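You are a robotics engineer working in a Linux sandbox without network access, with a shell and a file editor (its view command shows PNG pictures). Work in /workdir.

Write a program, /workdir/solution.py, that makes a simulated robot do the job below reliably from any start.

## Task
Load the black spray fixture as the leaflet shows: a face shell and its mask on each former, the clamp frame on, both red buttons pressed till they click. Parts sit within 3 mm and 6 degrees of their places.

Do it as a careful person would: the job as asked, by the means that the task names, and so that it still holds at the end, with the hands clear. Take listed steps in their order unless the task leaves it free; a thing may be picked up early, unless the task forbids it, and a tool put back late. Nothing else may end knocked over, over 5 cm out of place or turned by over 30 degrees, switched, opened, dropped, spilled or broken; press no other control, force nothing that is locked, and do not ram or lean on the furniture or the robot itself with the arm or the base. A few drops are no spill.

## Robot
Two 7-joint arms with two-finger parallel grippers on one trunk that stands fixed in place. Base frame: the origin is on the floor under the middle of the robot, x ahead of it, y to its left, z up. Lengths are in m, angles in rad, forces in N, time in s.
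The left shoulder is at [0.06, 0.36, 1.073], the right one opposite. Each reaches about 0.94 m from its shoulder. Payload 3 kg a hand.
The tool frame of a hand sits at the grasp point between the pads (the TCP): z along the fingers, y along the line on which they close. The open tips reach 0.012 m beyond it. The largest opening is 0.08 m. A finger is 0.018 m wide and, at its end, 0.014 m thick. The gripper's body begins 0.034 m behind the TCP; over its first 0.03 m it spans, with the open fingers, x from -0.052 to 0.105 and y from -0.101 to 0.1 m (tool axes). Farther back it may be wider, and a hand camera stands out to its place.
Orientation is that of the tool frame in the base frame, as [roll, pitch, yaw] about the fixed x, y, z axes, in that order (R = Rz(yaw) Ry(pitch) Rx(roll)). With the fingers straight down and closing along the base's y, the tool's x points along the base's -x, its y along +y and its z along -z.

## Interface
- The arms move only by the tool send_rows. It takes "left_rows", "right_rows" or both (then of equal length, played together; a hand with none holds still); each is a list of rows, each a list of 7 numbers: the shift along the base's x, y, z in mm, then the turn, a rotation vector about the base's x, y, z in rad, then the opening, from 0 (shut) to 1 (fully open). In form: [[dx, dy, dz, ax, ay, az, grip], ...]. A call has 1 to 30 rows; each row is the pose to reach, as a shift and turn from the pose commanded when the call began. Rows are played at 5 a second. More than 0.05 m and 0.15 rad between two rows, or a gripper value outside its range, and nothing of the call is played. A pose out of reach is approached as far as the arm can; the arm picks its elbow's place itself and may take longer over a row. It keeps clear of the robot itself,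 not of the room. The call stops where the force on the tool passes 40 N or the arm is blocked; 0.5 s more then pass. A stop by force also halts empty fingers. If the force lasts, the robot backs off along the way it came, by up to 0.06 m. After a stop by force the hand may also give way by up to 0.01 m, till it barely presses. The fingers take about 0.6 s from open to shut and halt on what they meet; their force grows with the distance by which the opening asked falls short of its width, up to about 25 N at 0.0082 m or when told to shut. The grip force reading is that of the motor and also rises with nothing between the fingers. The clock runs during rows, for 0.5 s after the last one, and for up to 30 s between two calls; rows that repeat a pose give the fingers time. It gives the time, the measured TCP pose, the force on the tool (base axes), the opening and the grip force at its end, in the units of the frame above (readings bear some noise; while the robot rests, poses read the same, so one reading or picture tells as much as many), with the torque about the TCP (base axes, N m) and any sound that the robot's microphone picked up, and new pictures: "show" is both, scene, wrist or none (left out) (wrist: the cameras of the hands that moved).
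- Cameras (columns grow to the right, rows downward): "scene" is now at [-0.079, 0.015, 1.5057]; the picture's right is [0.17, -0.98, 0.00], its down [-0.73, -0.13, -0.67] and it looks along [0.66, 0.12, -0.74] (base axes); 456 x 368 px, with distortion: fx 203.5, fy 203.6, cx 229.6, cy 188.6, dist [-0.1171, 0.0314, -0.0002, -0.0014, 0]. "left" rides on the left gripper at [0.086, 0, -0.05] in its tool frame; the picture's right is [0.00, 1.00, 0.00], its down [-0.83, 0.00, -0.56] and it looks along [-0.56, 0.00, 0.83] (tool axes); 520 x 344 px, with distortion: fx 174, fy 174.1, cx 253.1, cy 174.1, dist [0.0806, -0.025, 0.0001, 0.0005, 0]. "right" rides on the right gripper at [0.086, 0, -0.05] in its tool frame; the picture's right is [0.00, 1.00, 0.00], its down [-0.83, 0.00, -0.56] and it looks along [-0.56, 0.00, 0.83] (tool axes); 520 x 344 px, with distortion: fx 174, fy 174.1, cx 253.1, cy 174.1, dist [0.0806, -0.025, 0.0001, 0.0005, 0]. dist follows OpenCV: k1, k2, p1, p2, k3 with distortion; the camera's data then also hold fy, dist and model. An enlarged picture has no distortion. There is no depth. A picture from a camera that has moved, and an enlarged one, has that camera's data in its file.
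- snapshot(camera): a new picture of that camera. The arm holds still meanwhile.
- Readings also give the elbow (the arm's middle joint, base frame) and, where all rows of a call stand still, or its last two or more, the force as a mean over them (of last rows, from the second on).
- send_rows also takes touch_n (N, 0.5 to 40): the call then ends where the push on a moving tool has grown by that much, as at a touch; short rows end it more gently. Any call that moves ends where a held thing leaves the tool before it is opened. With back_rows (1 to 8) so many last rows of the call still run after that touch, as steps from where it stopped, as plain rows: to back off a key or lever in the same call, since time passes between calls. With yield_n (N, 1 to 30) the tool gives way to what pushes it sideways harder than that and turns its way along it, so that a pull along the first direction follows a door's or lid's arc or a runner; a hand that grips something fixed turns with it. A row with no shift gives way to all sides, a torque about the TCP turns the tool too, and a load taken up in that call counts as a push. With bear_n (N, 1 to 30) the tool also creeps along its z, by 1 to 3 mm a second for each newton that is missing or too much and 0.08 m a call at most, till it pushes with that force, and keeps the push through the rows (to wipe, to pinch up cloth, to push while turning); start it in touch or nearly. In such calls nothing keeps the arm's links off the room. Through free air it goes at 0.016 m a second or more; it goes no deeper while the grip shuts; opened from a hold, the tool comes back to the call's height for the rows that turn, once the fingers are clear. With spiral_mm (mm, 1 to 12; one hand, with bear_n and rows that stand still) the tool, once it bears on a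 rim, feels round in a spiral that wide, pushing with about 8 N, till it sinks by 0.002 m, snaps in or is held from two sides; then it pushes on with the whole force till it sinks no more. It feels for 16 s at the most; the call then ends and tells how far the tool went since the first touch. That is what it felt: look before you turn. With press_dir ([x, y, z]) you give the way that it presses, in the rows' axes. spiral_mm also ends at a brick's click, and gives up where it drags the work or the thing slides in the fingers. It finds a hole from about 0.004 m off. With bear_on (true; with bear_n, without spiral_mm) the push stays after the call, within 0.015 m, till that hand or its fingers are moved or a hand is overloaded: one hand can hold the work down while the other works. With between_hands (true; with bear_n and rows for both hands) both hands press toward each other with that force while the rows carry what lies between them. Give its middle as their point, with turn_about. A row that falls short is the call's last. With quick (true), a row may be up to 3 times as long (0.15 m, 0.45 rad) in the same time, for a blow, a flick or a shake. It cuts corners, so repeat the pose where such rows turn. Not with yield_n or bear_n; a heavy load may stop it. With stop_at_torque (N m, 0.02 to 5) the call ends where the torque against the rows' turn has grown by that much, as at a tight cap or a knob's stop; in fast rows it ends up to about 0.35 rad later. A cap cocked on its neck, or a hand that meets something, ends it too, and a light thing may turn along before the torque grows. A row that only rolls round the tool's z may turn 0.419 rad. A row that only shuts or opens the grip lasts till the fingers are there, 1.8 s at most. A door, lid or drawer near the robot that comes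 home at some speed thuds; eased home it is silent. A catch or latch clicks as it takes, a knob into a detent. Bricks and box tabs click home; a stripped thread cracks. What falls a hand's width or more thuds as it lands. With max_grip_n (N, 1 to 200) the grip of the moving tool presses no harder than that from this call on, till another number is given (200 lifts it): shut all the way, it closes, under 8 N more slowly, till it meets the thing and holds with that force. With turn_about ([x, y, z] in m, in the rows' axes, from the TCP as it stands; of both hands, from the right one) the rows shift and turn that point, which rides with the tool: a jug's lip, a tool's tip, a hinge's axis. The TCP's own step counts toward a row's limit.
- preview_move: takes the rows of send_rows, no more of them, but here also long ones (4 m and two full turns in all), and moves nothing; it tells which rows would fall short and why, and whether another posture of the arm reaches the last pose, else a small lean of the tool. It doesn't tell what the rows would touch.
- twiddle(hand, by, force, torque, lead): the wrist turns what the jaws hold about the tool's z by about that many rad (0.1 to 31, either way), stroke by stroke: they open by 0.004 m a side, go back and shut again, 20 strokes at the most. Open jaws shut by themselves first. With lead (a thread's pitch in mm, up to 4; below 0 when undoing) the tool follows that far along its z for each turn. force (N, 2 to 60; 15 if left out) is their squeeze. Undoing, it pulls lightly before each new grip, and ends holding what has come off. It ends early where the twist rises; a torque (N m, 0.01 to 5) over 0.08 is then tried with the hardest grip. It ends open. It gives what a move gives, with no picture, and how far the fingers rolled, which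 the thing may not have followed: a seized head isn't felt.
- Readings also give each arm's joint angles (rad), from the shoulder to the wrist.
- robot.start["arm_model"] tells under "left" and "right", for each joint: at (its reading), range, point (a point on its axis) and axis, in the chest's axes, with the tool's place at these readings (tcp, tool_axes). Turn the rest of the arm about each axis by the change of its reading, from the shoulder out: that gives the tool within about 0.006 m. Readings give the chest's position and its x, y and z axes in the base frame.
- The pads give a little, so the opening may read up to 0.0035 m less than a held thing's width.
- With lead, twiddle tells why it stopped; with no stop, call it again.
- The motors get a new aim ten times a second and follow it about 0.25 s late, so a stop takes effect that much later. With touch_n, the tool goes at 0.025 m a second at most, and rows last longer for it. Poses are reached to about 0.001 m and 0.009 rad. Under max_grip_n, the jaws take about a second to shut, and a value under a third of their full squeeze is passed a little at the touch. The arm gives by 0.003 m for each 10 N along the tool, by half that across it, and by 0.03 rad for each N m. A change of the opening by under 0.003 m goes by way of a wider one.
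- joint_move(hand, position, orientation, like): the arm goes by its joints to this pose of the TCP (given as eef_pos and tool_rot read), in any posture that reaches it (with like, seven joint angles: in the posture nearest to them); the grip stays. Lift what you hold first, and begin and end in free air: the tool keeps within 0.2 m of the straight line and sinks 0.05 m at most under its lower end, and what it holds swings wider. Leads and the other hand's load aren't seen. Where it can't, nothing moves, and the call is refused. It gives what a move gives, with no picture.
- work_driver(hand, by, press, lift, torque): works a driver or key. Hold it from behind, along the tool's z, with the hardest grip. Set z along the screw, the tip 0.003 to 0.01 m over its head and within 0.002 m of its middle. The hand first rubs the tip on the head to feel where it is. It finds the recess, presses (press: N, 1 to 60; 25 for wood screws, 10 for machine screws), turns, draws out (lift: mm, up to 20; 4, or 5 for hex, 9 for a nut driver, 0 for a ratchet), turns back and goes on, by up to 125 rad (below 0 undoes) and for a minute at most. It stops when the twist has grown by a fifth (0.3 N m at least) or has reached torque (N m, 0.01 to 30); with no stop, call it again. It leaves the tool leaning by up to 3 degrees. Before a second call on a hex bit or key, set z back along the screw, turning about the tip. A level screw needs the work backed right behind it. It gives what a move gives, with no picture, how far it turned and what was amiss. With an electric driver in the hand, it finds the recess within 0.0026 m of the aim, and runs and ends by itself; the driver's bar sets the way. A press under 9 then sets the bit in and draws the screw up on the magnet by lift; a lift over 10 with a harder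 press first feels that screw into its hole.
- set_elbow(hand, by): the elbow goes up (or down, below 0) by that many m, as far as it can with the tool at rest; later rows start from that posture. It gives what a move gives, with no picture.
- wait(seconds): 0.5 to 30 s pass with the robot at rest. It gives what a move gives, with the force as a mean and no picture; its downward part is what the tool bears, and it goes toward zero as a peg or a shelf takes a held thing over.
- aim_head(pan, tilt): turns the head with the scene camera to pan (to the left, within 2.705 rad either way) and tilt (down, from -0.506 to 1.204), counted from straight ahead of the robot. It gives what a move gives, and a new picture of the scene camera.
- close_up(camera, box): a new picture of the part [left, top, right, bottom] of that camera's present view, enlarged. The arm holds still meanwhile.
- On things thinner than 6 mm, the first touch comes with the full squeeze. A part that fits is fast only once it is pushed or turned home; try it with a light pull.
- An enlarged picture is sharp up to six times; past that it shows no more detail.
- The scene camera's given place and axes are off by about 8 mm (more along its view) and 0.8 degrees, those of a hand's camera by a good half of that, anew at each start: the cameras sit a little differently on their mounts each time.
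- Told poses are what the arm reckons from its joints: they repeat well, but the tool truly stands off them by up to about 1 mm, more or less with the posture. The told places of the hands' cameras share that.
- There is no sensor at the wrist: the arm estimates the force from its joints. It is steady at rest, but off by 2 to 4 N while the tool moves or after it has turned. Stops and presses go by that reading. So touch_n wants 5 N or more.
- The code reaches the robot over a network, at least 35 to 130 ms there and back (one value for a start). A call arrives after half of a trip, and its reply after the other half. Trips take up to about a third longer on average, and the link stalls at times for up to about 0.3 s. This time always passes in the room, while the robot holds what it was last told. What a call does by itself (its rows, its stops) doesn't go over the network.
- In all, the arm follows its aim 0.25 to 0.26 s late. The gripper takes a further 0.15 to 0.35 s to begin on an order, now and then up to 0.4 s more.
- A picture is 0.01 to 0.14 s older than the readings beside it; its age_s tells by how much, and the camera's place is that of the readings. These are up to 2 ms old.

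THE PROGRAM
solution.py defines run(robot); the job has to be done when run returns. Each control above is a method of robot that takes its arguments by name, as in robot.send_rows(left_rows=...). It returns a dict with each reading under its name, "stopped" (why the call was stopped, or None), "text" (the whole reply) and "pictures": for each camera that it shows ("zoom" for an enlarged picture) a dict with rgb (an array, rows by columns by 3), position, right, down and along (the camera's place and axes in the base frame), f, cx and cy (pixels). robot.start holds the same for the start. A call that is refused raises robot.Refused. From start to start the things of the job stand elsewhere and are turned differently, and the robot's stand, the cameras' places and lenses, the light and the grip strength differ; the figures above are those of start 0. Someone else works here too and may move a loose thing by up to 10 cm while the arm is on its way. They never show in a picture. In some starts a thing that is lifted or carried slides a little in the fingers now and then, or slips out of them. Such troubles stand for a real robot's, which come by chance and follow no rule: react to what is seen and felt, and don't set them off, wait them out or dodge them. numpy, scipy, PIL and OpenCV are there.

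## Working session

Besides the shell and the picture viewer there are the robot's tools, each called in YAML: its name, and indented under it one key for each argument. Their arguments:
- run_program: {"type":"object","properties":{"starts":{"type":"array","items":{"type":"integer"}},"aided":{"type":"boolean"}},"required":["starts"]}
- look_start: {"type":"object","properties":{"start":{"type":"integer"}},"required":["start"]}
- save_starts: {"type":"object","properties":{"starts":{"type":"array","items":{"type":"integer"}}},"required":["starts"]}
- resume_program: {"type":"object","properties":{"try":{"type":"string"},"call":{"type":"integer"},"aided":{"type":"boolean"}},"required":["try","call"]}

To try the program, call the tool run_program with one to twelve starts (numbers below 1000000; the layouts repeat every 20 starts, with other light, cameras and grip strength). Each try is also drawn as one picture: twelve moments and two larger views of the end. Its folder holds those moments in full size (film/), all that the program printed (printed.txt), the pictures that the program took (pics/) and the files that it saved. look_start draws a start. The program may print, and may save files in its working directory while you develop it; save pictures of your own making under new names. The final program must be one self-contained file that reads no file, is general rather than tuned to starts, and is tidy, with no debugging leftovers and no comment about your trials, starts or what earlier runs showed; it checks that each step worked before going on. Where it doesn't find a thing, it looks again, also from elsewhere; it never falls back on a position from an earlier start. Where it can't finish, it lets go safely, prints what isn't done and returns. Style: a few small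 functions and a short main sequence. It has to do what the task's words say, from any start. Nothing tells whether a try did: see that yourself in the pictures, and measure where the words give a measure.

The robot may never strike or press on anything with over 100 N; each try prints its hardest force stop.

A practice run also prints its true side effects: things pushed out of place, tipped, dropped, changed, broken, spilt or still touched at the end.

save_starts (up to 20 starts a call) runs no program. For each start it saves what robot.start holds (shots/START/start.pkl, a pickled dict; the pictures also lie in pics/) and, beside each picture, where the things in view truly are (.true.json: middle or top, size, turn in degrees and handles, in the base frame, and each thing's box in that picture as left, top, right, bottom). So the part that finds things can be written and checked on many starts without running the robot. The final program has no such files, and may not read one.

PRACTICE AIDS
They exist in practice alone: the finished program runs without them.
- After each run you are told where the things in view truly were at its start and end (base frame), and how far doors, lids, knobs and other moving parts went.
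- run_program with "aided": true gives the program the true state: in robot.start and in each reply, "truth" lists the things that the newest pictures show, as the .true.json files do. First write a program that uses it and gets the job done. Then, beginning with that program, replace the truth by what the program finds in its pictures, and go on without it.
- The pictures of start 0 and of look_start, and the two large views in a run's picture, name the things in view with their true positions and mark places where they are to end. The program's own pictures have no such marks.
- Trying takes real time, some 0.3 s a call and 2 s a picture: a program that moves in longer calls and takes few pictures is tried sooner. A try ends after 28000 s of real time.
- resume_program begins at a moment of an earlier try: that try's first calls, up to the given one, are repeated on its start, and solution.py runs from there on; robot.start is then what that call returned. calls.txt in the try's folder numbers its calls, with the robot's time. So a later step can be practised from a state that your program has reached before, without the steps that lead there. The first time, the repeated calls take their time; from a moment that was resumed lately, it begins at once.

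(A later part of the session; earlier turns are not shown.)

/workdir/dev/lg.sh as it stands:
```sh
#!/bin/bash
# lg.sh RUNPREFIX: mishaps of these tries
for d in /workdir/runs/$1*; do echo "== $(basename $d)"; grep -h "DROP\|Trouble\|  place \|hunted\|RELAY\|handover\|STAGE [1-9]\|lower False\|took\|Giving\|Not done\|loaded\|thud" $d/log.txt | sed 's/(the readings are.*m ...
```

run_program:
  starts: [83,120,541,545,550,552,557,559,566,567]

```text
start 83: the program ran to its end; ended at 827 s after 507 calls; force stops 0; side effects: none; picture: runs/044_start83/film.png
truly, at the start (base frame, m): white face shell middle [0.501, -0.147, 0.762], turned -15.0 degrees; brass eye mask middle [0.64, 0.377, 0.765], turned -74.0 degrees; white face shell middle [0.523, -0.219, 0.762], turned -108.0 degrees; brass eye mask middle [0.737, 0.484, 0.765], turned -79.0 degrees; white face shell middle [0.609, -0.156, 0.762], turned -101.0 degrees; steel mouth mask middle [0.622, 0.459, 0.765], turned -80.0 degrees; white face shell middle [0.605, -0.225, 0.762], turned -73.0 degrees; steel mouth mask middle [0.755, 0.402, 0.765], turned -75.0 degrees; blue clamp frame middle [0.727, 0.08, 0.769], turned -94.0 degrees; red clamp button middle [0.703, -0.226, 0.761], turned -143.0 degrees; red clamp button middle [0.754, -0.236, 0.761], turned 46.0 degrees; steel paint mask with 9 windows middle [0.4, 0.2, 0.76], turned -104.0 degrees; wooden rest middle [0.727, 0.08, 0.756], turned -94.0 degrees; tray of face shells middle [0.567, -0.188, 0.757], turned -93.0 degrees
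truly, at the end (base frame, m): white face shell middle [0.589, -0.002, 0.77], turned -90.0 degrees; brass eye mask middle [0.59, 0.202, 0.777], turned -90.0 degrees; white face shell middle [0.589, 0.134, 0.77], turned -91.0 degrees; brass eye mask middle [0.59, 0.134, 0.777], turned -90.0 degrees; white face shell middle [0.589, 0.066, 0.77], turned -89.0 degrees; steel mouth mask middle [0.59, -0.002, 0.777], turned -90.0 degrees; white face shell middle [0.589, 0.202, 0.77], turned -90.0 degrees; steel mouth mask middle [0.59, 0.066, 0.777], turned -90.0 degrees; blue clamp frame middle [0.59, 0.1, 0.788], turned -90.0 degrees; red clamp button middle [0.59, 0.252, 0.808], turned -142.0 degrees; red clamp button middle [0.59, -0.052, 0.808], turned 63.0 degrees; red stop button of the right fume booth middle [0.508, 0.598, 0.985], slid to -0.0 (shut 0.0, open 0.004); green start button of the right fume booth middle [0.508, 0.604, 0.898], slid to -0.0 (shut 0.0, open 0.004); steel paint mask with 15 windows middle [0.41, 0.45, 0.761], turned -84.0 degrees; fan speed knob of the right fume booth middle [0.505, 0.598, 0.82], turned to 0.0 degrees (shut 0.0, open 120.0); small red tray middle [0.368, 0.71, 0.764], turned -86.0 degrees
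truly, parts that move: red stop button of the right fume booth slides from 0 (shut) to 4 (open) mm: -0 at the start, -0 to -0 on the way, -0 at the end; green start button of the right fume booth slides from 0 (shut) to 4 (open) mm: -0 at the start, -0 to -0 on the way, -0 at the end; fan speed knob of the right fume booth turns from 0 (shut) to 120 (open) degrees: 0 at the start, 0 to 0 on the way, 0 at the end
Trouble: injected loss of sight
Trouble: injected drop
Trouble: injected drop
The fixture is loaded.

start 120: the program ran to its end; ended at 1093 s after 586 calls; force stops 0; side effects: none; picture: runs/044_start120/film.png
truly, at the start (base frame, m): white face shell middle [0.49, -0.153, 0.762], turned -82.0 degrees; brass eye mask middle [0.687, 0.347, 0.765], turned -100.0 degrees; white face shell middle [0.486, -0.221, 0.762], turned -109.0 degrees; brass eye mask middle [0.822, 0.443, 0.765], turned -94.0 degrees; white face shell middle [0.572, -0.158, 0.762], turned -102.0 degrees; steel mouth mask middle [0.69, 0.497, 0.763], turned 110.0 degrees; white face shell middle [0.592, -0.225, 0.762], turned 1.0 degrees; steel mouth mask middle [0.819, 0.359, 0.765], turned -90.0 degrees; blue clamp frame middle [0.711, 0.114, 0.769], turned -105.0 degrees; red clamp button middle [0.759, -0.191, 0.761], turned 125.0 degrees; red clamp button middle [0.721, -0.098, 0.761], turned -111.0 degrees; wooden rest middle [0.711, 0.114, 0.756], turned -105.0 degrees; tray of face shells middle [0.53, -0.19, 0.757], turned -94.0 degrees; steel paint mask with 9 windows middle [0.4, 0.2, 0.76], turned -104.0 degrees; masking leaflet middle [0.944, 0.053, 0.883], turned -86.0 degrees; tray of face masks middle [0.761, 0.403, 0.757], turned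 -92.0 degrees
truly, at the end (base frame, m): white face shell middle [0.589, 0.134, 0.77], turned -90.0 degrees; brass eye mask middle [0.59, 0.134, 0.777], turned -90.0 degrees; white face shell middle [0.589, 0.202, 0.77], turned -90.0 degrees; brass eye mask middle [0.59, 0.202, 0.777], turned -90.0 degrees; white face shell middle [0.589, -0.002, 0.77], turned -90.0 degrees; steel mouth mask middle [0.59, -0.002, 0.777], turned -90.0 degrees; white face shell middle [0.589, 0.066, 0.77], turned -91.0 degrees; steel mouth mask middle [0.59, 0.066, 0.777], turned -90.0 degrees; blue clamp frame middle [0.59, 0.1, 0.788], turned 90.0 degrees; red clamp button middle [0.59, -0.052, 0.806], turned 127.0 degrees; red clamp button middle [0.59, 0.252, 0.806], turned -113.0 degrees; red stop button of the right fume booth middle [0.508, 0.598, 0.985], slid to -0.0 (shut 0.0, open 0.004); green start button of the right fume booth middle [0.508, 0.604, 0.898], slid to -0.0 (shut 0.0, open 0.004); steel paint mask with 15 windows middle [0.41, 0.45, 0.761], turned -84.0 degrees; fan speed knob of the right fume booth middle [0.505, 0.598, 0.82], turned to 0.0 degrees (shut 0.0, open 120.0); small red tray middle [0.368, 0.71, 0.764], turned -86.0 degrees
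truly, parts that move: red stop button of the right fume booth slides from 0 (shut) to 4 (open) mm: -0 at the start, -0 to -0 on the way, -0 at the end; green start button of the right fume booth slides from 0 (shut) to 4 (open) mm: -0 at the start, -0 to -0 on the way, -0 at the end; fan speed knob of the right fume booth turns from 0 (shut) to 120 (open) degrees: 0 at the start, 0 to 0 on the way, 0 at the end
Trouble: injected drop
Trouble: injected loss of sight
Trouble: a face shell is not where it was
Trouble: injected drop
The fixture is loaded.

start 541: the program ran to its end; ended at 995 s after 522 calls; force stops 0; side effects: none; picture: runs/044_start541/film.png
truly, at the start (base frame, m): white face shell middle [0.508, -0.144, 0.762], turned -80.0 degrees; brass eye mask middle [0.61, 0.399, 0.765], turned -90.0 degrees; white face shell middle [0.505, -0.212, 0.762], turned -107.0 degrees; brass eye mask middle [0.732, 0.478, 0.765], turned -95.0 degrees; white face shell middle [0.59, -0.147, 0.762], turned -100.0 degrees; steel mouth mask middle [0.614, 0.483, 0.765], turned -96.0 degrees; white face shell middle [0.587, -0.215, 0.762], turned -72.0 degrees; steel mouth mask middle [0.728, 0.394, 0.765], turned -91.0 degrees; blue clamp frame middle [0.723, 0.095, 0.769], turned -97.0 degrees; red clamp button middle [0.759, -0.238, 0.761], turned 69.0 degrees; red clamp button middle [0.696, -0.117, 0.761], turned 49.0 degrees; wooden rest middle [0.723, 0.095, 0.756], turned -97.0 degrees; steel paint mask with 9 windows middle [0.4, 0.2, 0.76], turned -104.0 degrees; tray of face shells middle [0.549, -0.18, 0.757], turned -92.0 degrees; tray of face masks middle [0.671, 0.438, 0.757], turned -93.0 degrees; masking leaflet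 middle [0.91, -0.013, 0.883], turned -89.0 degrees
truly, at the end (base frame, m): white face shell middle [0.589, -0.002, 0.77], turned -90.0 degrees; brass eye mask middle [0.59, 0.202, 0.777], turned -90.0 degrees; white face shell middle [0.589, 0.202, 0.77], turned -91.0 degrees; brass eye mask middle [0.59, 0.134, 0.777], turned -90.0 degrees; white face shell middle [0.589, 0.066, 0.77], turned -90.0 degrees; steel mouth mask middle [0.59, -0.002, 0.777], turned -90.0 degrees; white face shell middle [0.589, 0.134, 0.77], turned -90.0 degrees; steel mouth mask middle [0.59, 0.066, 0.777], turned -90.0 degrees; blue clamp frame middle [0.59, 0.1, 0.788], turned 90.0 degrees; red clamp button middle [0.59, -0.052, 0.806], turned 62.0 degrees; red clamp button middle [0.59, 0.252, 0.808], turned 48.0 degrees; red stop button of the right fume booth middle [0.508, 0.598, 0.985], slid to -0.0 (shut 0.0, open 0.004); green start button of the right fume booth middle [0.508, 0.604, 0.898], slid to -0.0 (shut 0.0, open 0.004); steel paint mask with 15 windows middle [0.41, 0.45, 0.761], turned -84.0 degrees; fan speed knob of the right fume booth middle [0.505, 0.598, 0.82], turned to 0.0 degrees (shut 0.0, open 120.0); small red tray middle [0.368, 0.71, 0.764], turned -86.0 degrees
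truly, parts that move: red stop button of the right fume booth slides from 0 (shut) to 4 (open) mm: -0 at the start, -0 to -0 on the way, -0 at the end; green start button of the right fume booth slides from 0 (shut) to 4 (open) mm: -0 at the start, -0 to -0 on the way, -0 at the end; fan speed knob of the right fume booth turns from 0 (shut) to 120 (open) degrees: 0 at the start, 0 to 0 on the way, 0 at the end
Trouble: injected loss of sight
Trouble: injected drop
Trouble: injected drop
The fixture is loaded.

start 545: the program ran to its end; ended at 1166 s after 599 calls; force stops 0; side effects: none; picture: runs/044_start545/film.png
truly, at the start (base frame, m): white face shell middle [0.469, -0.164, 0.762], turned -68.0 degrees; brass eye mask middle [0.661, 0.368, 0.765], turned -91.0 degrees; white face shell middle [0.481, -0.23, 0.762], turned -95.0 degrees; brass eye mask middle [0.785, 0.442, 0.765], turned -96.0 degrees; white face shell middle [0.55, -0.149, 0.762], turned -88.0 degrees; steel mouth mask middle [0.667, 0.451, 0.765], turned -97.0 degrees; white face shell middle [0.562, -0.216, 0.762], turned -60.0 degrees; steel mouth mask middle [0.779, 0.359, 0.765], turned -92.0 degrees; blue clamp frame middle [0.724, 0.113, 0.769], turned -91.0 degrees; red clamp button middle [0.708, -0.145, 0.761], turned -96.0 degrees; red clamp button middle [0.705, -0.226, 0.761], turned 179.0 degrees; tray of face shells middle [0.516, -0.189, 0.757], turned -80.0 degrees; wooden rest middle [0.724, 0.113, 0.756], turned -91.0 degrees; steel paint mask with 9 windows middle [0.4, 0.2, 0.76], turned -104.0 degrees; masking leaflet middle [0.926, 0.069, 0.883], turned -87.0 degrees; tray of face masks middle [0.723, 0.405, 0.757], turned -94.0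 degrees
truly, at the end (base frame, m): white face shell middle [0.589, -0.002, 0.77], turned -90.0 degrees; brass eye mask middle [0.59, 0.202, 0.777], turned -90.0 degrees; white face shell middle [0.589, 0.202, 0.77], turned -90.0 degrees; brass eye mask middle [0.59, 0.134, 0.777], turned -90.0 degrees; white face shell middle [0.589, 0.066, 0.77], turned -90.0 degrees; steel mouth mask middle [0.59, -0.002, 0.777], turned -90.0 degrees; white face shell middle [0.589, 0.134, 0.77], turned -90.0 degrees; steel mouth mask middle [0.59, 0.066, 0.777], turned -90.0 degrees; blue clamp frame middle [0.59, 0.1, 0.788], turned -90.0 degrees; red clamp button middle [0.59, 0.252, 0.808], turned -95.0 degrees; red clamp button middle [0.59, -0.052, 0.808], turned 171.0 degrees; red stop button of the right fume booth middle [0.508, 0.598, 0.985], slid to -0.0 (shut 0.0, open 0.004); green start button of the right fume booth middle [0.508, 0.604, 0.898], slid to -0.0 (shut 0.0, open 0.004); steel paint mask with 15 windows middle [0.41, 0.45, 0.761], turned -84.0 degrees; fan speed knob of the right fume booth middle [0.505, 0.598, 0.82], turned to 0.0 degrees (shut 0.0, open 120.0); small red tray middle [0.368, 0.71, 0.764], turned -86.0 degrees
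truly, parts that move: red stop button of the right fume booth slides from 0 (shut) to 4 (open) mm: -0 at the start, -0 to -0 on the way, -0 at the end; green start button of the right fume booth slides from 0 (shut) to 4 (open) mm: -0 at the start, -0 to -0 on the way, -0 at the end; fan speed knob of the right fume booth turns from 0 (shut) to 120 (open) degrees: 0 at the start, 0 to 0 on the way, 0 at the end
Trouble: injected loss of sight
Trouble: injected drop
Trouble: injected drop
Trouble: the grip missed the clamp frame
The fixture is loaded.

start 550: the program ran to its end; ended at 883 s after 519 calls; force stops 0; side effects: none; picture: runs/044_start550/film.png
truly, at the start (base frame, m): white face shell middle [0.505, -0.209, 0.762], turned -74.0 degrees; brass eye mask middle [0.647, 0.334, 0.765], turned -86.0 degrees; white face shell middle [0.509, -0.276, 0.762], turned -101.0 degrees; brass eye mask middle [0.764, 0.419, 0.765], turned -91.0 degrees; white face shell middle [0.586, -0.203, 0.762], turned -94.0 degrees; steel mouth mask middle [0.646, 0.418, 0.765], turned -92.0 degrees; white face shell middle [0.591, -0.271, 0.762], turned -66.0 degrees; steel mouth mask middle [0.765, 0.335, 0.765], turned -87.0 degrees; blue clamp frame middle [0.708, 0.017, 0.769], turned -94.0 degrees; red clamp button middle [0.721, -0.232, 0.761], turned -112.0 degrees; red clamp button middle [0.72, -0.3, 0.761], turned 153.0 degrees; tray of face shells middle [0.549, -0.24, 0.757], turned -86.0 degrees; steel paint mask with 9 windows middle [0.4, 0.15, 0.76], turned -104.0 degrees; wooden rest middle [0.708, 0.017, 0.756], turned -94.0 degrees
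truly, at the end (base frame, m): white face shell middle [0.589, 0.084, 0.77], turned -90.0 degrees; brass eye mask middle [0.59, 0.152, 0.777], turned -90.0 degrees; white face shell middle [0.589, -0.052, 0.77], turned -91.0 degrees; brass eye mask middle [0.59, 0.084, 0.777], turned -90.0 degrees; white face shell middle [0.589, 0.016, 0.77], turned -90.0 degrees; steel mouth mask middle [0.59, -0.052, 0.777], turned -90.0 degrees; white face shell middle [0.589, 0.152, 0.77], turned -89.0 degrees; steel mouth mask middle [0.59, 0.016, 0.777], turned -90.0 degrees; blue clamp frame middle [0.59, 0.05, 0.788], turned -90.0 degrees; red clamp button middle [0.59, -0.102, 0.806], turned -117.0 degrees; red clamp button middle [0.59, 0.202, 0.806], turned 151.0 degrees; red stop button of the right fume booth middle [0.508, 0.548, 0.985], slid to -0.0 (shut 0.0, open 0.004); green start button of the right fume booth middle [0.508, 0.554, 0.898], slid to -0.0 (shut 0.0, open 0.004); fan speed knob of the right fume booth middle [0.505, 0.548, 0.82], turned to 0.0 degrees (shut 0.0, open 120.0); steel paint mask with 15 windows middle [0.41, 0.4, 0.761], turned -84.0 degrees; small red tray middle [0.368, 0.66, 0.764], turned -86.0 degrees
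truly, parts that move: red stop button of the right fume booth slides from 0 (shut) to 4 (open) mm: -0 at the start, -0 to -0 on the way, -0 at the end; green start button of the right fume booth slides from 0 (shut) to 4 (open) mm: -0 at the start, -0 to -0 on the way, -0 at the end; fan speed knob of the right fume booth turns from 0 (shut) to 120 (open) degrees: 0 at the start, 0 to 0 on the way, 0 at the end
Trouble: injected drop
Trouble: injected loss of sight
Trouble: injected drop
The fixture is loaded.

start 552: the program ran to its end; ended at 1330 s after 656 calls; force stops 0; side effects: none; picture: runs/044_start552/film.png
truly, at the start (base frame, m): white face shell middle [0.508, -0.146, 0.762], turned -78.0 degrees; brass eye mask middle [0.618, 0.383, 0.765], turned -101.0 degrees; white face shell middle [0.508, -0.214, 0.762], turned -105.0 degrees; brass eye mask middle [0.743, 0.475, 0.765], turned -87.0 degrees; white face shell middle [0.59, -0.146, 0.762], turned -98.0 degrees; steel mouth mask middle [0.625, 0.465, 0.765], turned -88.0 degrees; white face shell middle [0.605, -0.222, 0.762], turned -118.0 degrees; steel mouth mask middle [0.746, 0.356, 0.765], turned 101.0 degrees; blue clamp frame middle [0.733, 0.13, 0.769], turned -85.0 degrees; red clamp button middle [0.723, -0.146, 0.761], turned 48.0 degrees; red clamp button middle [0.398, -0.175, 0.761], turned -177.0 degrees; tray of face shells middle [0.55, -0.18, 0.757], turned -90.0 degrees; steel paint mask with 9 windows middle [0.4, 0.2, 0.76], turned -104.0 degrees; wooden rest middle [0.733, 0.13, 0.756], turned -85.0 degrees; steel paint mask with 15 windows middle [0.41, 0.45, 0.761], turned -84.0 degrees; red stop button of the right fume booth middle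 [0.508, 0.598, 0.985], slid to -0.0 (shut 0.0, open 0.004)
truly, at the end (base frame, m): white face shell middle [0.589, 0.134, 0.77], turned -89.0 degrees; brass eye mask middle [0.59, 0.202, 0.777], turned -90.0 degrees; white face shell middle [0.589, 0.202, 0.77], turned -91.0 degrees; brass eye mask middle [0.59, 0.134, 0.777], turned -90.0 degrees; white face shell middle [0.589, 0.066, 0.77], turned -90.0 degrees; steel mouth mask middle [0.59, -0.002, 0.777], turned -90.0 degrees; white face shell middle [0.589, -0.002, 0.77], turned -90.0 degrees; steel mouth mask middle [0.59, 0.066, 0.777], turned -90.0 degrees; blue clamp frame middle [0.59, 0.099, 0.788], turned 90.0 degrees; red clamp button middle [0.59, -0.052, 0.806], turned 50.0 degrees; red clamp button middle [0.59, 0.252, 0.806], turned -178.0 degrees; red stop button of the right fume booth middle [0.508, 0.598, 0.985], slid to -0.0 (shut 0.0, open 0.004); green start button of the right fume booth middle [0.508, 0.604, 0.898], slid to -0.0 (shut 0.0, open 0.004); fan speed knob of the right fume booth middle [0.505, 0.598, 0.82], turned to 0.0 degrees (shut 0.0, open 120.0); steel paint mask with 15 windows middle [0.41, 0.45, 0.761], turned -84.0 degrees; small red tray middle [0.368, 0.71, 0.764], turned -86.0 degrees
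truly, parts that move: red stop button of the right fume booth slides from 0 (shut) to 4 (open) mm: -0 at the start, -0 to -0 on the way, -0 at the end; green start button of the right fume booth slides from 0 (shut) to 4 (open) mm: -0 at the start, -0 to -0 on the way, -0 at the end; fan speed knob of the right fume booth turns from 0 (shut) to 120 (open) degrees: 0 at the start, 0 to 0 on the way, 0 at the end
Trouble: injected loss of sight
Trouble: injected drop
Trouble: the hand did not get over a part
Trouble: the hand did not get over a part
Trouble: injected drop
Trouble: the clamp frame is not in the hand as it was gripped
The fixture is loaded.

start 557: the program ran to its end; ended at 867 s after 489 calls; force stops 0; side effects: none; picture: runs/044_start557/film.png
truly, at the start (base frame, m): white face shell middle [0.475, -0.165, 0.762], turned -1.0 degrees; brass eye mask middle [0.623, 0.358, 0.765], turned -82.0 degrees; white face shell middle [0.458, -0.232, 0.762], turned -105.0 degrees; brass eye mask middle [0.734, 0.452, 0.765], turned -87.0 degrees; white face shell middle [0.54, -0.163, 0.762], turned -98.0 degrees; steel mouth mask middle [0.616, 0.442, 0.765], turned -88.0 degrees; white face shell middle [0.54, -0.232, 0.762], turned -70.0 degrees; steel mouth mask middle [0.741, 0.368, 0.765], turned -83.0 degrees; blue clamp frame middle [0.744, 0.088, 0.769], turned -89.0 degrees; red clamp button middle [0.632, -0.204, 0.761], turned 64.0 degrees; red clamp button middle [0.627, -0.086, 0.761], turned -44.0 degrees; steel paint mask with 9 windows middle [0.4, 0.2, 0.76], turned -104.0 degrees; tray of face shells middle [0.5, -0.198, 0.757], turned -90.0 degrees; wooden rest middle [0.744, 0.088, 0.756], turned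 -89.0 degrees
truly, at the end (base frame, m): white face shell middle [0.589, 0.202, 0.77], turned -89.0 degrees; brass eye mask middle [0.59, 0.202, 0.777], turned -90.0 degrees; white face shell middle [0.589, -0.002, 0.77], turned -89.0 degrees; brass eye mask middle [0.59, 0.134, 0.777], turned -90.0 degrees; white face shell middle [0.589, 0.066, 0.77], turned -89.0 degrees; steel mouth mask middle [0.59, 0.066, 0.777], turned -90.0 degrees; white face shell middle [0.589, 0.134, 0.77], turned -89.0 degrees; steel mouth mask middle [0.59, -0.002, 0.777], turned -90.0 degrees; blue clamp frame middle [0.59, 0.1, 0.788], turned -90.0 degrees; red clamp button middle [0.59, -0.052, 0.806], turned 63.0 degrees; red clamp button middle [0.59, 0.252, 0.806], turned 47.0 degrees; red stop button of the right fume booth middle [0.508, 0.598, 0.985], slid to -0.0 (shut 0.0, open 0.004); green start button of the right fume booth middle [0.508, 0.604, 0.898], slid to -0.0 (shut 0.0, open 0.004); fan speed knob of the right fume booth middle [0.505, 0.598, 0.82], turned to 0.0 degrees (shut 0.0, open 120.0); steel paint mask with 15 windows middle [0.41, 0.45, 0.761], turned -84.0 degrees; small red tray middle [0.368, 0.71, 0.764], turned -86.0 degrees
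truly, parts that move: red stop button of the right fume booth slides from 0 (shut) to 4 (open) mm: -0 at the start, -0 to -0 on the way, -0 at the end; green start button of the right fume booth slides from 0 (shut) to 4 (open) mm: -0 at the start, -0 to -0 on the way, -0 at the end; fan speed knob of the right fume booth turns from 0 (shut) to 120 (open) degrees: 0 at the start, 0 to 0 on the way, 0 at the end
Trouble: injected loss of sight
Trouble: injected drop
Trouble: injected drop
The fixture is loaded.

start 559: the program ran to its end; ended at 1072 s after 554 calls; force stops 0; side effects: none; picture: runs/044_start559/film.png
truly, at the start (base frame, m): white face shell middle [0.406, -0.143, 0.762], turned -78.0 degrees; brass eye mask middle [0.538, 0.385, 0.765], turned -100.0 degrees; white face shell middle [0.406, -0.21, 0.762], turned -105.0 degrees; brass eye mask middle [0.671, 0.441, 0.765], turned -105.0 degrees; white face shell middle [0.488, -0.143, 0.762], turned -98.0 degrees; steel mouth mask middle [0.556, 0.467, 0.765], turned -106.0 degrees; white face shell middle [0.488, -0.211, 0.762], turned -70.0 degrees; steel mouth mask middle [0.653, 0.359, 0.765], turned -101.0 degrees; blue clamp frame middle [0.62, 0.1, 0.769], turned -90.0 degrees; red clamp button middle [0.56, -0.036, 0.761], turned 17.0 degrees; red clamp button middle [0.584, -0.139, 0.761], turned 34.0 degrees; tray of face shells middle [0.448, -0.177, 0.757], turned -90.0 degrees; steel paint mask with 9 windows middle [0.3, 0.2, 0.76], turned -104.0 degrees; wooden rest middle [0.62, 0.1, 0.756], turned -90.0 degrees
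truly, at the end (base frame, m): white face shell middle [0.489, 0.066, 0.77], turned -90.0 degrees; brass eye mask middle [0.49, 0.134, 0.777], turned -90.0 degrees; white face shell middle [0.489, 0.202, 0.77], turned -90.0 degrees; brass eye mask middle [0.49, 0.202, 0.777], turned -90.0 degrees; white face shell middle [0.489, -0.002, 0.77], turned -90.0 degrees; steel mouth mask middle [0.49, -0.002, 0.777], turned -90.0 degrees; white face shell middle [0.489, 0.134, 0.77], turned -90.0 degrees; steel mouth mask middle [0.49, 0.066, 0.777], turned -90.0 degrees; blue clamp frame middle [0.49, 0.1, 0.788], turned -90.0 degrees; red clamp button middle [0.49, 0.252, 0.808], turned -164.0 degrees; red clamp button middle [0.49, -0.052, 0.806], turned 41.0 degrees; red stop button of the right fume booth middle [0.408, 0.598, 0.985], slid to -0.0 (shut 0.0, open 0.004); green start button of the right fume booth middle [0.408, 0.604, 0.898], slid to -0.0 (shut 0.0, open 0.004); fan speed knob of the right fume booth middle [0.405, 0.598, 0.82], turned to 0.0 degrees (shut 0.0, open 120.0); steel paint mask with 15 windows middle [0.31, 0.45, 0.761], turned -84.0 degrees; small red tray middle [0.268, 0.71, 0.764], turned -86.0 degrees
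truly, parts that move: red stop button of the right fume booth slides from 0 (shut) to 4 (open) mm: -0 at the start, -0 to -0 on the way, -0 at the end; green start button of the right fume booth slides from 0 (shut) to 4 (open) mm: -0 at the start, -0 to -0 on the way, -0 at the end; fan speed knob of the right fume booth turns from 0 (shut) to 120 (open) degrees: 0 at the start, 0 to 0 on the way, 0 at the end
Trouble: injected drop
Trouble: injected loss of sight
Trouble: injected drop
Trouble: a finger met something beside the brass eye mask
The fixture is loaded.

start 566: the program ran to its end; ended at 1137 s after 572 calls; force stops 0; side effects: none; picture: runs/044_start566/film.png
truly, at the start (base frame, m): white face shell middle [0.505, -0.156, 0.762], turned -74.0 degrees; brass eye mask middle [0.597, 0.383, 0.765], turned -92.0 degrees; white face shell middle [0.509, -0.223, 0.762], turned -101.0 degrees; brass eye mask middle [0.721, 0.456, 0.765], turned -97.0 degrees; white face shell middle [0.586, -0.15, 0.762], turned -94.0 degrees; steel mouth mask middle [0.604, 0.466, 0.765], turned -98.0 degrees; white face shell middle [0.616, -0.226, 0.762], turned 104.0 degrees; steel mouth mask middle [0.714, 0.373, 0.765], turned -93.0 degrees; blue clamp frame middle [0.695, 0.1, 0.769], turned -90.0 degrees; red clamp button middle [0.71, -0.119, 0.761], turned 109.0 degrees; red clamp button middle [0.804, -0.179, 0.761], turned 179.0 degrees; tray of face shells middle [0.549, -0.187, 0.757], turned -86.0 degrees; wooden rest middle [0.695, 0.1, 0.756], turned -90.0 degrees; steel paint mask with 9 windows middle [0.4, 0.2, 0.76], turned -104.0 degrees; masking leaflet middle [0.924, 0.068, 0.883], turned -92.0 degrees
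truly, at the end (base frame, m): white face shell middle [0.589, 0.201, 0.77], turned -90.0 degrees; brass eye mask middle [0.59, 0.202, 0.777], turned -90.0 degrees; white face shell middle [0.589, 0.134, 0.77], turned -89.0 degrees; brass eye mask middle [0.59, 0.134, 0.777], turned -90.0 degrees; white face shell middle [0.589, 0.066, 0.77], turned -89.0 degrees; steel mouth mask middle [0.59, -0.002, 0.777], turned -90.0 degrees; white face shell middle [0.589, -0.002, 0.77], turned -91.0 degrees; steel mouth mask middle [0.59, 0.066, 0.777], turned -90.0 degrees; blue clamp frame middle [0.59, 0.1, 0.788], turned -90.0 degrees; red clamp button middle [0.59, 0.252, 0.806], turned 108.0 degrees; red clamp button middle [0.59, -0.052, 0.806], turned -178.0 degrees; red stop button of the right fume booth middle [0.508, 0.598, 0.985], slid to -0.0 (shut 0.0, open 0.004); green start button of the right fume booth middle [0.508, 0.604, 0.898], slid to -0.0 (shut 0.0, open 0.004); steel paint mask with 15 windows middle [0.41, 0.45, 0.761], turned -84.0 degrees; fan speed knob of the right fume booth middle [0.505, 0.598, 0.82], turned to 0.0 degrees (shut 0.0, open 120.0); small red tray middle [0.368, 0.71, 0.764], turned -86.0 degrees
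truly, parts that move: red stop button of the right fume booth slides from 0 (shut) to 4 (open) mm: -0 at the start, -0 to -0 on the way, -0 at the end; green start button of the right fume booth slides from 0 (shut) to 4 (open) mm: -0 at the start, -0 to -0 on the way, -0 at the end; fan speed knob of the right fume booth turns from 0 (shut) to 120 (open) degrees: 0 at the start, 0 to 0 on the way, 0 at the end
Trouble: injected loss of sight
Trouble: injected drop
Trouble: injected drop
Trouble: the right arm was stopped (stopped in row 11 (right hand): the held thing left the tool; the commanded pose is now the measured on
The fixture is loaded.

start 567: the program ran to its end; ended at 937 s after 525 calls; force stops 0; side effects: none; picture: runs/044_start567/film.png
truly, at the start (base frame, m): white face shell middle [0.496, -0.132, 0.762], turned -122.0 degrees; brass eye mask middle [0.642, 0.36, 0.765], turned -73.0 degrees; white face shell middle [0.508, -0.214, 0.762], turned -105.0 degrees; brass eye mask middle [0.737, 0.47, 0.765], turned -78.0 degrees; white face shell middle [0.59, -0.146, 0.762], turned -98.0 degrees; steel mouth mask middle [0.622, 0.442, 0.765], turned -79.0 degrees; white face shell middle [0.59, -0.214, 0.762], turned -70.0 degrees; steel mouth mask middle [0.757, 0.389, 0.765], turned -74.0 degrees; blue clamp frame middle [0.715, 0.083, 0.769], turned -81.0 degrees; red clamp button middle [0.823, -0.263, 0.761], turned -130.0 degrees; red clamp button middle [0.695, -0.186, 0.761], turned 31.0 degrees; steel paint mask with 9 windows middle [0.4, 0.2, 0.76], turned -104.0 degrees; wooden rest middle [0.715, 0.083, 0.756], turned -81.0 degrees; tray of face shells middle [0.55, -0.18, 0.757], turned -90.0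 degrees
truly, at the end (base frame, m): white face shell middle [0.589, -0.002, 0.77], turned -89.0 degrees; brass eye mask middle [0.59, 0.202, 0.777], turned -90.0 degrees; white face shell middle [0.589, 0.202, 0.77], turned -90.0 degrees; brass eye mask middle [0.59, 0.134, 0.777], turned -90.0 degrees; white face shell middle [0.589, 0.066, 0.77], turned -89.0 degrees; steel mouth mask middle [0.59, -0.002, 0.777], turned -90.0 degrees; white face shell middle [0.589, 0.134, 0.77], turned -90.0 degrees; steel mouth mask middle [0.59, 0.066, 0.777], turned -90.0 degrees; blue clamp frame middle [0.59, 0.1, 0.788], turned -90.0 degrees; red clamp button middle [0.59, -0.052, 0.806], turned 137.0 degrees; red clamp button middle [0.59, 0.252, 0.808], turned 25.0 degrees; red stop button of the right fume booth middle [0.508, 0.598, 0.985], slid to -0.0 (shut 0.0, open 0.004); green start button of the right fume booth middle [0.508, 0.604, 0.898], slid to -0.0 (shut 0.0, open 0.004); fan speed knob of the right fume booth middle [0.505, 0.598, 0.82], turned to 0.0 degrees (shut 0.0, open 120.0); steel paint mask with 15 windows middle [0.41, 0.45, 0.761], turned -84.0 degrees; small red tray middle [0.368, 0.71, 0.764], turned -86.0 degrees
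truly, parts that move: red stop button of the right fume booth slides from 0 (shut) to 4 (open) mm: -0 at the start, -0 to -0 on the way, -0 at the end; green start button of the right fume booth slides from 0 (shut) to 4 (open) mm: -0 at the start, -0 to -0 on the way, -0 at the end; fan speed knob of the right fume booth turns from 0 (shut) to 120 (open) degrees: 0 at the start, 0 to 0 on the way, 0 at the end
Trouble: injected loss of sight
Trouble: injected drop
Trouble: injected drop
The fixture is loaded.
```

```bash
cd /workdir/dev; grep -h LEANT /workdir/runs/044*/log.txt | cut -c1-200; ./lg.sh 044 | cut -c1-135 | grep -v "injected\|is loaded" | head -110; echo; grep -c None l3_?.out l3_?n.out; wc -l l3_*; grep -hv None l3_?n.out; grep -h None l3_?.out
```

```text
== 044_start120
 240   choose took 3 s
 319   choose took 4 s
 354 DROP face shell 22 28 (0.5959 0.1324 0.8183 y21 t0.2)
 723 [38, 39]   place  (0.5020 0.1466 0.7696 y76 t178.6) 0.93 0.96 middle [500.92 146.74 761.13] 63 s
 723 RELAY
 751   choose took 3 s
 755   choose took 4 s
 811 [42, 43]   handover fit [-0.8 -2.0 -1.5|-0.5 1.0 1.3] 0.69 [0.56, 0.7]
 887 DROP none, blind face shell (0.4014 0.0606 0.7531 y-89 t0.3) 
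1112 [63, 64]   place  (0.4012 0.0613 0.7532 y-90 t0.3) 0.97 0.92 middle [401.16  62.3  761.7 ] 61 s
1210   choose took 4 s
1226 Trouble: a face shell is not where it was
1568 [88, 89]   place  (0.5114 -0.2003 0.7536 y101 t1.5) 0.88 0.85 middle [ 511.74 -201.43  762.09] 60 s
1761 DROP brass eye mask 5 30 (0.7706 0.3716 0.7994 y-93 t0.2)
2237 [116, 117]   place  (0.8090 0.4295 0.7537 y-4 t0.6) 0.89 0.80 middle [809.01 429.56 764.69] 79 s
2496 RELAY
== 044_start541
 241   choose took 3 s
 263 DROP none, blind face shell (0.5060 -0.2117 0.7542 y-17 t0.2) 
 494 [34, 35]   place NONE (0.5856 -0.0092 0.7786 y-0 t30.0) -0.03 0.37 middle [584.58 -13.48 786.  ] 75 s
 602 [36, 37]   place NONE (0.4726 0.2564 0.7965 y-0 t0.0) 0.16 0.12 middle [471.61 256.42 804.99] 33 s
 693 [38, 39]   place NONE (0.4865 0.2733 0.7478 y-0 t0.0) 0.12 0.14 middle [485.54 273.31 756.27] 37 s
 777 [40, 41]   place NONE (0.5470 0.2628 0.7723 y-0 t30.0) 0.16 -0.06 middle [549.79 264.93 780.07] 32 s
 777 STAGE 1 face shell 1 hints
 847 [42, 43]   place  (0.5056 -0.2124 0.7545 y-17 t0.4) 0.88 0.85 middle [ 504.6  -212.08  762.99] 28 s
 851   choose took 4 s
 893   choose took 3 s
 906 DROP face shell 8 36 (0.5356 -0.0966 0.8018 y-33 t0.7)
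1160 [64, 65]   place  (0.5238 -0.1474 0.7669 y-5 t25.9) 0.82 0.78 middle [ 524.79 -150.5   774.77] 66 s
1165   choose took 4 s
1569 DROP brass eye mask 24 34 (0.6152 0.1766 0.8227 y89 t0.2)
2032 [106, 107]   place  (0.6520 0.2414 0.7600 y5 t13.2) 0.88 0.81 middle [654.16 242.62 770.75] 101 s
2369 RELAY
== 044_start545
 240   choose took 5 s
 338 DROP none, blind face shell (0.5625 -0.2152 0.7539 y30 t0.1) 
 506 [38, 39]   place NONE (0.2746 0.2349 0.8022 y0 t0.0) 0.36 0.46 middle [273.61 234.87 810.67] 22 s
 616 [40, 41]   place NONE (0.2754 0.2294 0.8224 y0 t60.0) 0.18 0.19 middle [282.29 229.42 827.52] 37 s
 616 STAGE 1 face shell 1 hints
 730 [42, 43]   place  (0.5626 -0.2151 0.7534 y30 t0.3) 0.89 0.82 middle [ 561.75 -215.57  761.92] 43 s
 734   choose took 4 s
1039 DROP brass eye mask 13 33 (0.6829 0.2626 0.8007 y-93 t0.4)
1562 [80, 81]   place  (0.7157 0.3259 0.7573 y-5 t22.4) 0.80 0.82 middle [715.31 321.7  767.44] 106 s
1875 DROP clamp frame 15 16 (0.5892 0.0999 0.8289 y-90 t0.4)
2041 [112, 113]   place NONE (0.5580 0.1299 0.8174 y0 t0.0) 0.52 0.45 middle [557.99 129.91 824.41] 32 s
2069 [114, 115]   place NONE (0.6015 0.0791 0.7855 y0 t57.3) 0.60 0.53 middle [607.39  79.09 789.24] 14 s
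2144 [116, 117]   place NONE (0.6233 0.1129 0.7622 y0 t57.3) 0.59 0.55 middle [629.2  112.9  765.95] 60 s
2174 [118, 119]   place NONE (0.6176 0.1409 0.7823 y0 t57.3) 0.54 0.44 middle [623.51 140.93 786.07] 10 s
2174 STAGE 1 clamp frame 3 hints
2193 [120, 121]   place NONE (0.6711 0.1073 0.8107 y-1 t0.1) 0.15 0.18 middle [671.12 107.35 817.72] 5 s
2216 STAGE 2 clamp frame 13 hints
2229 [128, 129]   place NONE (0.2773 0.0909 0.8290 y178 t0.0) 0.22 0.28 middle [277.33  90.9  836.04] 2 s
2239 [130, 131]   place NONE (0.3038 0.2179 0.7859 y0 t0.0) 0.30 0.02 middle [303.85 217.86 792.91] 1 s
2248 [132, 133]   place NONE (0.2854 0.1332 0.8214 y0 t0.0) 0.25 0.06 middle [285.38 133.17 828.41] 1 s
2258 [134, 135]   place NONE (0.2785 0.2418 0.8265 y2 t0.0) 0.30 0.21 middle [278.54 241.77 833.51] 1 s
2291 STAGE 3 clamp frame 29 hints
2318 [142, 143]   place NONE (0.4795 0.3534 0.7627 y9 t28.6) 0.21 0.17 middle [482.81 353.9  768.86] 4 s
2328 [144, 145]   place NONE (0.6186 0.1350 0.7627 y0 t28.6) 0.47 0.46 middle [621.96 135.   768.86] 1 s
2339 [146, 147]   place NONE (0.2924 0.4083 0.7651 y-5 t57.3) 0.15 0.16 middle [298.27 407.78 768.86] 1 s
2347 [148, 149]   place NONE (0.4479 0.2655 0.7682 y-12 t57.3) 0.14 0.10 middle [453.65 264.3  772.  ] 1 s
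2407 STAGE 4 clamp frame 16 hints
2437 [156, 157]   place NONE (0.4761 0.5528 0.7565 y0 t0.0) 0.25 0.31 middle [476.1  552.85 763.53] 19 s
2484 [158, 159]   place  (0.5924 0.1093 0.7972 y-180 t43.4) 0.68 0.70 middle [597.22 109.39 802.33] 33 s
2538 Trouble: the grip missed the clamp frame
2690 [174, 175]   place  (0.5895 0.1003 0.7806 y0 t0.6) 0.82 0.82 middle [589.6  100.3  787.64] 40 s
2691 RELAY
== 044_start550
 229   choose took 8 s
 269 DROP face shell 14 40 (0.5979 -0.0926 0.8322 y-6 t0.4)
 538 [34, 35]   place  (0.5881 -0.1495 0.7602 y9 t23.5) 0.92 0.90 middle [ 586.75 -146.31  768.  ] 66 s
 541 RELAY
 715   choose took 6 s
 860 DROP none, blind face shell (0.5105 -0.2770 0.7543 y-12 t0.1) no trace
 894 STAGE 1 face shell 0 hints
 904 STAGE 2 face shell 44 hints
 956 [76, 77]   place  (0.5107 -0.2770 0.7549 y-11 t3.6) 0.89 0.64 middle [ 510.1  -276.46  763.44] 22 s
1162 DROP brass eye mask 16 34 (0.6635 0.2063 0.8022 y90 t0.2)
1646 [103, 104]   place  (0.6873 0.2715 0.7506 y-1 t3.1) 0.75 0.80 middle [687.27 270.87 761.62] 76 s
2030   choose took 9 s
== 044_start552
 224   choose took 3 s
 245 DROP none, blind face shell (0.5095 -0.2144 0.7543 y-14 t0.1) 
 424 [34, 35]   place NONE (0.2762 0.2446 0.7756 y0 t30.0) 0.22 0.32 middle [278.95 242.43 783.42] 27 s
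 550 [36, 37]   place NONE (0.2757 0.2285 0.8226 y0 t60.0) 0.20 0.28 middle [282.57 228.56 827.73] 47 s
 550 STAGE 1 face shell 1 hints
 661 [38, 39]   place  (0.5102 -0.2135 0.7535 y-15 t0.2) 0.82 0.84 middle [ 509.17 -213.24  762.03] 49 s
 665   choose took 5 s
1046 DROP brass eye mask 34 36 (0.5902 0.1137 0.8177 y90 t0.0)
1668 [80, 81]   place  (0.5997 0.1452 0.7713 y3 t21.4) 0.86 0.87 middle [598.47 148.99 781.51] 99 s
1701 RELAY
1718   choose took 4 s
1778   choose took 5 s
1806   choose took 4 s
1834 Trouble: the hand did not get over a part
2225 [104, 105]   place  (0.5997 0.1451 0.7714 y3 t21.3) 0.86 0.86 middle [598.48 148.94 781.67] 59 s
2257 RELAY
2365 Trouble: the hand did not get over a part
2712 [128, 129]   place  (0.5997 0.1452 0.7715 y3 t21.2) 0.87 0.87 middle [598.52 148.95 781.75] 62 s
2976 DROP clamp frame 7 17 (0.6555 0.1138 0.8261 y-88 t0.6)
3069 [159, 160]   place  (0.6944 0.1220 0.7561 y4 t12.9) 0.84 0.83 middle [692.84 121.89 762.94] 14 s
3069 RELAY
3215 Trouble: the clamp frame is not in the hand as it was gripped
3318 [185, 186]   place  (0.4014 -0.0597 0.7678 y114 t8.8) 0.80 0.84 middle [400.37 -60.01 774.73] 14 s
== 044_start557
 248   choose took 6 s
 441 DROP none, blind face shell (0.5410 -0.1632 0.7540 y-8 t0.2) no trace
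 485 STAGE 1 face shell 0 hints
 494 STAGE 2 face shell 41 hints
 597 [49, 50]   place  (0.5407 -0.1629 0.7544 y-7 t0.6) 0.84 0.82 middle [ 539.72 -162.72  762.89] 59 s

l3_0.out:5
l3_1.out:9
l3_0n.out:28
l3_1n.out:34
  34 l3_0.out
  29 l3_0n.out
  34 l3_1.out
  35 l3_1n.out
 132 total
02758 248 steel 90 83.5 mm [540.8 55.2 767.5|19 -0 -1] 0.82 43 s
02758 172 steel 90 85.2 mm [541.1 55.3 767.4|19 -0 -1] 0.82 36 s
042120 101 face  74 None 31 s
04283 44 face  89 None 39 s
04283 85 face  89 None 25 s
04283 123 face  89 None 10 s
04283 168 face  89 None 25 s
02937 85 clamp 11 None 1 s
02944 108 clamp 31 None 1 s
042120 40 face  88 None 88 s
042120 72 face  70 None 27 s
04283 67 face  89 None 53 s
04283 103 face  89 None 72 s
04283 146 face  89 None 30 s
04283 186 face  89 None 68 s
04291 122 clamp 14 None 0 s
```

```bash
cd /workdir/dev; awk '$1>=1660 && $1<=1840 || $1>=2225 && $1<=2370 || $1>=2712 && $1<=2800' /workdir/runs/044_start552/log.txt | grep -v straighten | cut -c1-190; for s in 559 566 567 83; do ./lg.sh 044_start$s | cut -c1-125 | grep -v "injected\|is loaded\|choose took"; done
```

```text
1668 [80, 81]   place  (0.5997 0.1452 0.7713 y3 t21.4) 0.86 0.87 middle [598.47 148.99 781.51] 99 s
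1668 LOAD 8 brass eye mask 34 clock 495.0
1699 [82] spot brass eye mask (0.5985 0.1456 0.7711 y3 t21.4) d[-1.2 0.5 0.1|0.0 -0.0 0.2] m0.94
1701 RELAY
1718   choose took 4 s
1728 [83] spot brass eye mask (0.5996 0.1439 0.7718 y3 t21.3) d[1.0 -1.9 -0.1|0.1 -0.0 -0.0] m0.90
1741 [84] spot brass eye mask (0.5984 0.1459 0.7710 y3 t21.3) d[-1.1 2.2 0.1|0.0 -0.0 0.0] m0.94
1745   choose took 4 s
1760 [85] spot brass eye mask (0.5994 0.1440 0.7717 y3 t21.1) d[1.0 -2.0 -0.1|0.1 -0.0 -0.0] m0.90
1773 [86] spot brass eye mask (0.5984 0.1459 0.7710 y3 t21.1) d[-0.9 2.1 0.1|-0.0 0.0 -0.0] m0.94
1778   choose took 5 s
1790 [87] spot brass eye mask (0.5995 0.1440 0.7717 y3 t21.0) d[1.0 -2.1 -0.1|0.1 -0.0 -0.0] m0.91
1802 [88] spot brass eye mask (0.5985 0.1459 0.7710 y3 t21.1) d[-0.9 2.1 0.1|-0.0 -0.0 -0.0] m0.94
1806   choose took 4 s
1820 [89] spot brass eye mask (0.5994 0.1440 0.7716 y3 t21.0) d[0.9 -2.1 -0.2|0.1 -0.0 0.0] m0.91
1834 [90] spot brass eye mask (0.5985 0.1460 0.7709 y3 t21.0) d[-0.8 2.1 0.1|-0.1 -0.0 -0.1] m0.95
1834 Trouble: the hand did not get over a part
1834 LETGO clock 602.5 ['(0.5889 0.1785 0.8568 y94 t10.2)', '(0.3293 -0.4804 1.1228 y-0 t0.4)']
2225 [104, 105]   place  (0.5997 0.1451 0.7714 y3 t21.3) 0.86 0.86 middle [598.48 148.94 781.67] 59 s
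2225 LOAD 9 brass eye mask 34 clock 652.9
2257 [106] spot brass eye mask (0.5986 0.1459 0.7712 y3 t21.3) d[-1.1 0.8 0.2|0.0 -0.0 0.2] m0.94
2257 RELAY
2279 [107] spot brass eye mask (0.5994 0.1442 0.7717 y3 t21.2) d[0.8 -1.7 -0.2|0.1 -0.0 -0.1] m0.92
2291 [108] spot brass eye mask (0.5986 0.1457 0.7712 y3 t21.2) d[-0.8 1.6 0.1|-0.0 -0.0 0.1] m0.94
2302 [109] spot brass eye mask (0.5997 0.1442 0.7716 y3 t21.0) d[1.0 -1.6 -0.2|0.1 -0.0 -0.0] m0.92
2313 [110] spot brass eye mask (0.5986 0.1460 0.7710 y3 t21.1) d[-1.0 2.0 0.1|-0.0 -0.0 0.0] m0.94
2326 [111] spot brass eye mask (0.5996 0.1443 0.7716 y3 t21.0) d[0.9 -1.9 -0.2|0.1 -0.0 0.0] m0.92
2338 [112] spot brass eye mask (0.5986 0.1460 0.7709 y3 t21.0) d[-0.9 1.9 0.1|-0.0 -0.0 -0.1] m0.95
2352 [113] spot brass eye mask (0.5996 0.1441 0.7716 y3 t21.0) d[0.9 -2.1 -0.1|0.1 -0.0 0.0] m0.91
2365 [114] spot brass eye mask (0.5986 0.1458 0.7709 y3 t21.0) d[-0.9 1.9 0.0|-0.1 -0.0 -0.0] m0.94
2365 Trouble: the hand did not get over a part
2365 LETGO clock 759.3 ['(0.5888 0.1780 0.8578 y94 t10.3)', '(0.3293 -0.4804 1.1228 y-0 t0.4)']
2712 [128, 129]   place  (0.5997 0.1452 0.7715 y3 t21.2) 0.87 0.87 middle [598.52 148.95 781.75] 62 s
2712 LOAD 10 brass eye mask 34 clock 809.1
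2742 [130] spot brass eye mask (0.5984 0.1456 0.7712 y3 t21.2) d[-1.3 0.6 0.0|-0.0 -0.1 0.1] m0.94
2748 [131] spot brass eye mask (0.5985 0.1453 0.7713 y3 t21.2) d[0.1 -0.3 0.0|0.0 -0.1 -0.0] m0.89
2749 grip brass eye mask left grasp [-0.0 18.2 18.9|9.0 -9.0 89.7] at (0.5985 0.1453 0.7713 y3 t21.2)
2759   width 67.6 clock 853.1 [0.19 0.55 0.14 2.22 0.18 0.23 1.77] in-plane [-0.34  1.98]
2766 [132]   meas shift [-0.0 -0.2 0.0|0.0 -0.4 -0.3] part-goal [-0.4 -0.2 33.0|0.6 0.3 -0.5] m 0.79/0.69
2768   before lower [0.1 0.0 27.8|0.0 0.3 -0.1]
2775   lower True [0.0 0.2 0.1|-0.0 -0.3 0.1] F [-1.1  0.7  0.6]
2780 [133] spot brass eye mask (0.5895 0.1344 0.7664 y0 t0.1) d[-0.8 0.2 -0.0|0.0 -0.1 -0.0] m0.81
2795 INSPECT [134] face  0.93 face  0.94 brass 0.80 brass 0.81
2795 LOAD 11 steel mouth mask -34 clock 872.5
== 044_start559
 572 DROP brass eye mask 14 20 (0.4950 0.2364 0.8295 y-91 t0.2)
 919 [50, 51]   place  (0.4929 0.3138 0.7730 y-1 t162.8) 0.73 0.84 middle [492.95 317.09 762.45] 58 s
 919 RELAY
1023 RELAY
1060 DROP none, blind brass eye mask (0.3004 0.0593 0.7748 y-52 t179.9) 
1810 [70, 71]   place  (0.3008 0.0585 0.7741 y97 t180.0) 0.86 0.86 middle [300.77  58.52 763.12] 106 s
1904 RELAY
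1972 [79, 80]   handover fit [0.4 2.2 -0.7|-0.4 -0.4 0.2] 0.62 [0.62, 0.76]
2053 DROP brass eye mask 19 23 (0.4911 0.1150 0.8158 y-91 t0.1)
2438 [96, 97]   place  (0.4474 0.0962 0.7672 y7 t17.6) 0.90 0.89 middle [444.1   96.47 777.68] 58 s
2492 Trouble: a finger met something beside the brass eye mask
2841 [113, 114]   place  (0.4471 0.0961 0.7675 y6 t17.9) 0.90 0.91 middle [443.77  96.44 777.97] 36 s
== 044_start566
 319 DROP none, blind face shell (0.5110 -0.2239 0.7549 y-11 t0.1) 
 530 [38, 39]   place NONE (0.4329 0.3953 0.7564 y-133 t60.0) 0.30 0.16 middle [431.47 402.86 760.18] 44 s
 613 [40, 41]   place NONE (0.3863 0.1875 0.7838 y-114 t90.0) 0.08 0.04 middle [385.88 195.97 782.95] 37 s
 713 [42, 43]   place NONE (0.4187 0.4076 0.8116 y-66 t60.0) 0.11 0.32 middle [425.84 407.64 816.25] 29 s
 796 [44, 45]   place NONE (0.4364 0.3843 0.7804 y-123 t60.0) 0.03 0.19 middle [444.1  384.76 784.25] 27 s
 796 STAGE 1 face shell 1 hints
 864 [46, 47]   place  (0.5103 -0.2233 0.7547 y-11 t0.5) 0.93 0.82 middle [ 509.3  -223.03  763.2 ] 27 s
1101 DROP brass eye mask 7 20 (0.5941 0.3233 0.8174 y89 t0.2)
1644 [79, 80]   place  (0.5939 0.3294 0.7531 y17 t2.8) 0.83 0.84 middle [593.39 329.19 764.1 ] 102 s
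1707 DROP brass eye mask 13 17 (0.5902 0.1817 0.8219 y-90 t0.3)
2177 [97, 98]   place  (0.5851 0.2254 0.7916 y40 t154.1) 0.86 0.75 middle [586.74 220.9  781.72] 86 s
2177 RELAY
2302 Trouble: the right arm was stopped ( 11 (right hand): the held thing left the tool)
2698 [117, 118]   place  (0.4317 -0.0841 0.7522 y37 t2.2) 0.91 0.93 middle [431.41 -84.45 763.15] 58 s
3091 RELAY
== 044_start567
 317   lower False [-1.1 0.1 3.2|0.2 -0.3 -0.2] F [-1.2  0.1  1.6]
 763 DROP none, blind steel mouth mask (0.6222 0.4422 0.7541 y11 t0.1) no trace
 992 [61, 62]   place NONE (0.2661 -0.0402 0.8201 y-0 t30.0) 0.04 0.21 middle [266.05 -45.69 829.66] 36 s
1163 [63, 64]   place NONE (0.3142 -0.0492 0.7578 y-0 t0.0) 0.03 0.01 middle [314.19 -49.19 768.8 ] 77 s
1163 STAGE 1 steel mouth mask 0 hints
1214 STAGE 2 steel mouth mask 51 hints
1479 [71, 72]   place  (0.6221 0.4416 0.7541 y11 t0.4) 0.84 0.80 middle [622.05 441.67 765.05] 112 s
1720 DROP clamp frame 4 16 (0.6647 0.0896 0.8135 y-85 t0.5)
1874 [98, 99]   place  (0.7135 0.0824 0.7615 y9 t0.6) 0.85 0.82 middle [713.58  82.42 768.46] 43 s
2024 RELAY
2102 DROP red button 9 27 (0.4840 0.1360 0.7918 y1 t0.4)
2169 [128, 129]   place  (0.4469 0.0935 0.7532 y-39 t0.4) 0.92 0.93 middle [446.85  93.58 764.18] 21 s
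== 044_start83
 480 DROP none, blind face shell (0.5002 -0.1453 0.7546 y75 t0.3) no trace
 520 STAGE 1 face shell 0 hints
 532 STAGE 2 face shell 41 hints
 613 [52, 53]   place NONE (0.5910 0.2050 0.7659 y-9 t0.0) 0.55 0.31 middle [590.   205.2  774.39] 33 s
 722 [54, 55]   place  (0.5008 -0.1456 0.7545 y76 t0.8) 0.93 0.92 middle [ 500.59 -146.7   763.  ] 55 s
1094   lower False [0.2 0.2 22.6|0.3 0.3 -0.2] F [-2.5 -3.3  1. ]
1200 DROP clamp frame 14 16 (0.5624 0.0992 0.8297 y-90 t0.4)
1472 [96, 97]   place  (0.6146 0.0944 0.7873 y-2 t11.2) 0.85 0.84 middle [613.24  94.49 794.21] 77 s
1583 RELAY
1668 DROP red button 11 27 (0.5043 0.1564 0.7926 y-0 t0.0)
1744 [120, 121]   place  (0.4701 0.1187 0.7531 y-158 t0.5) 0.92 0.92 middle [470.   118.76 764.14] 26 s
```

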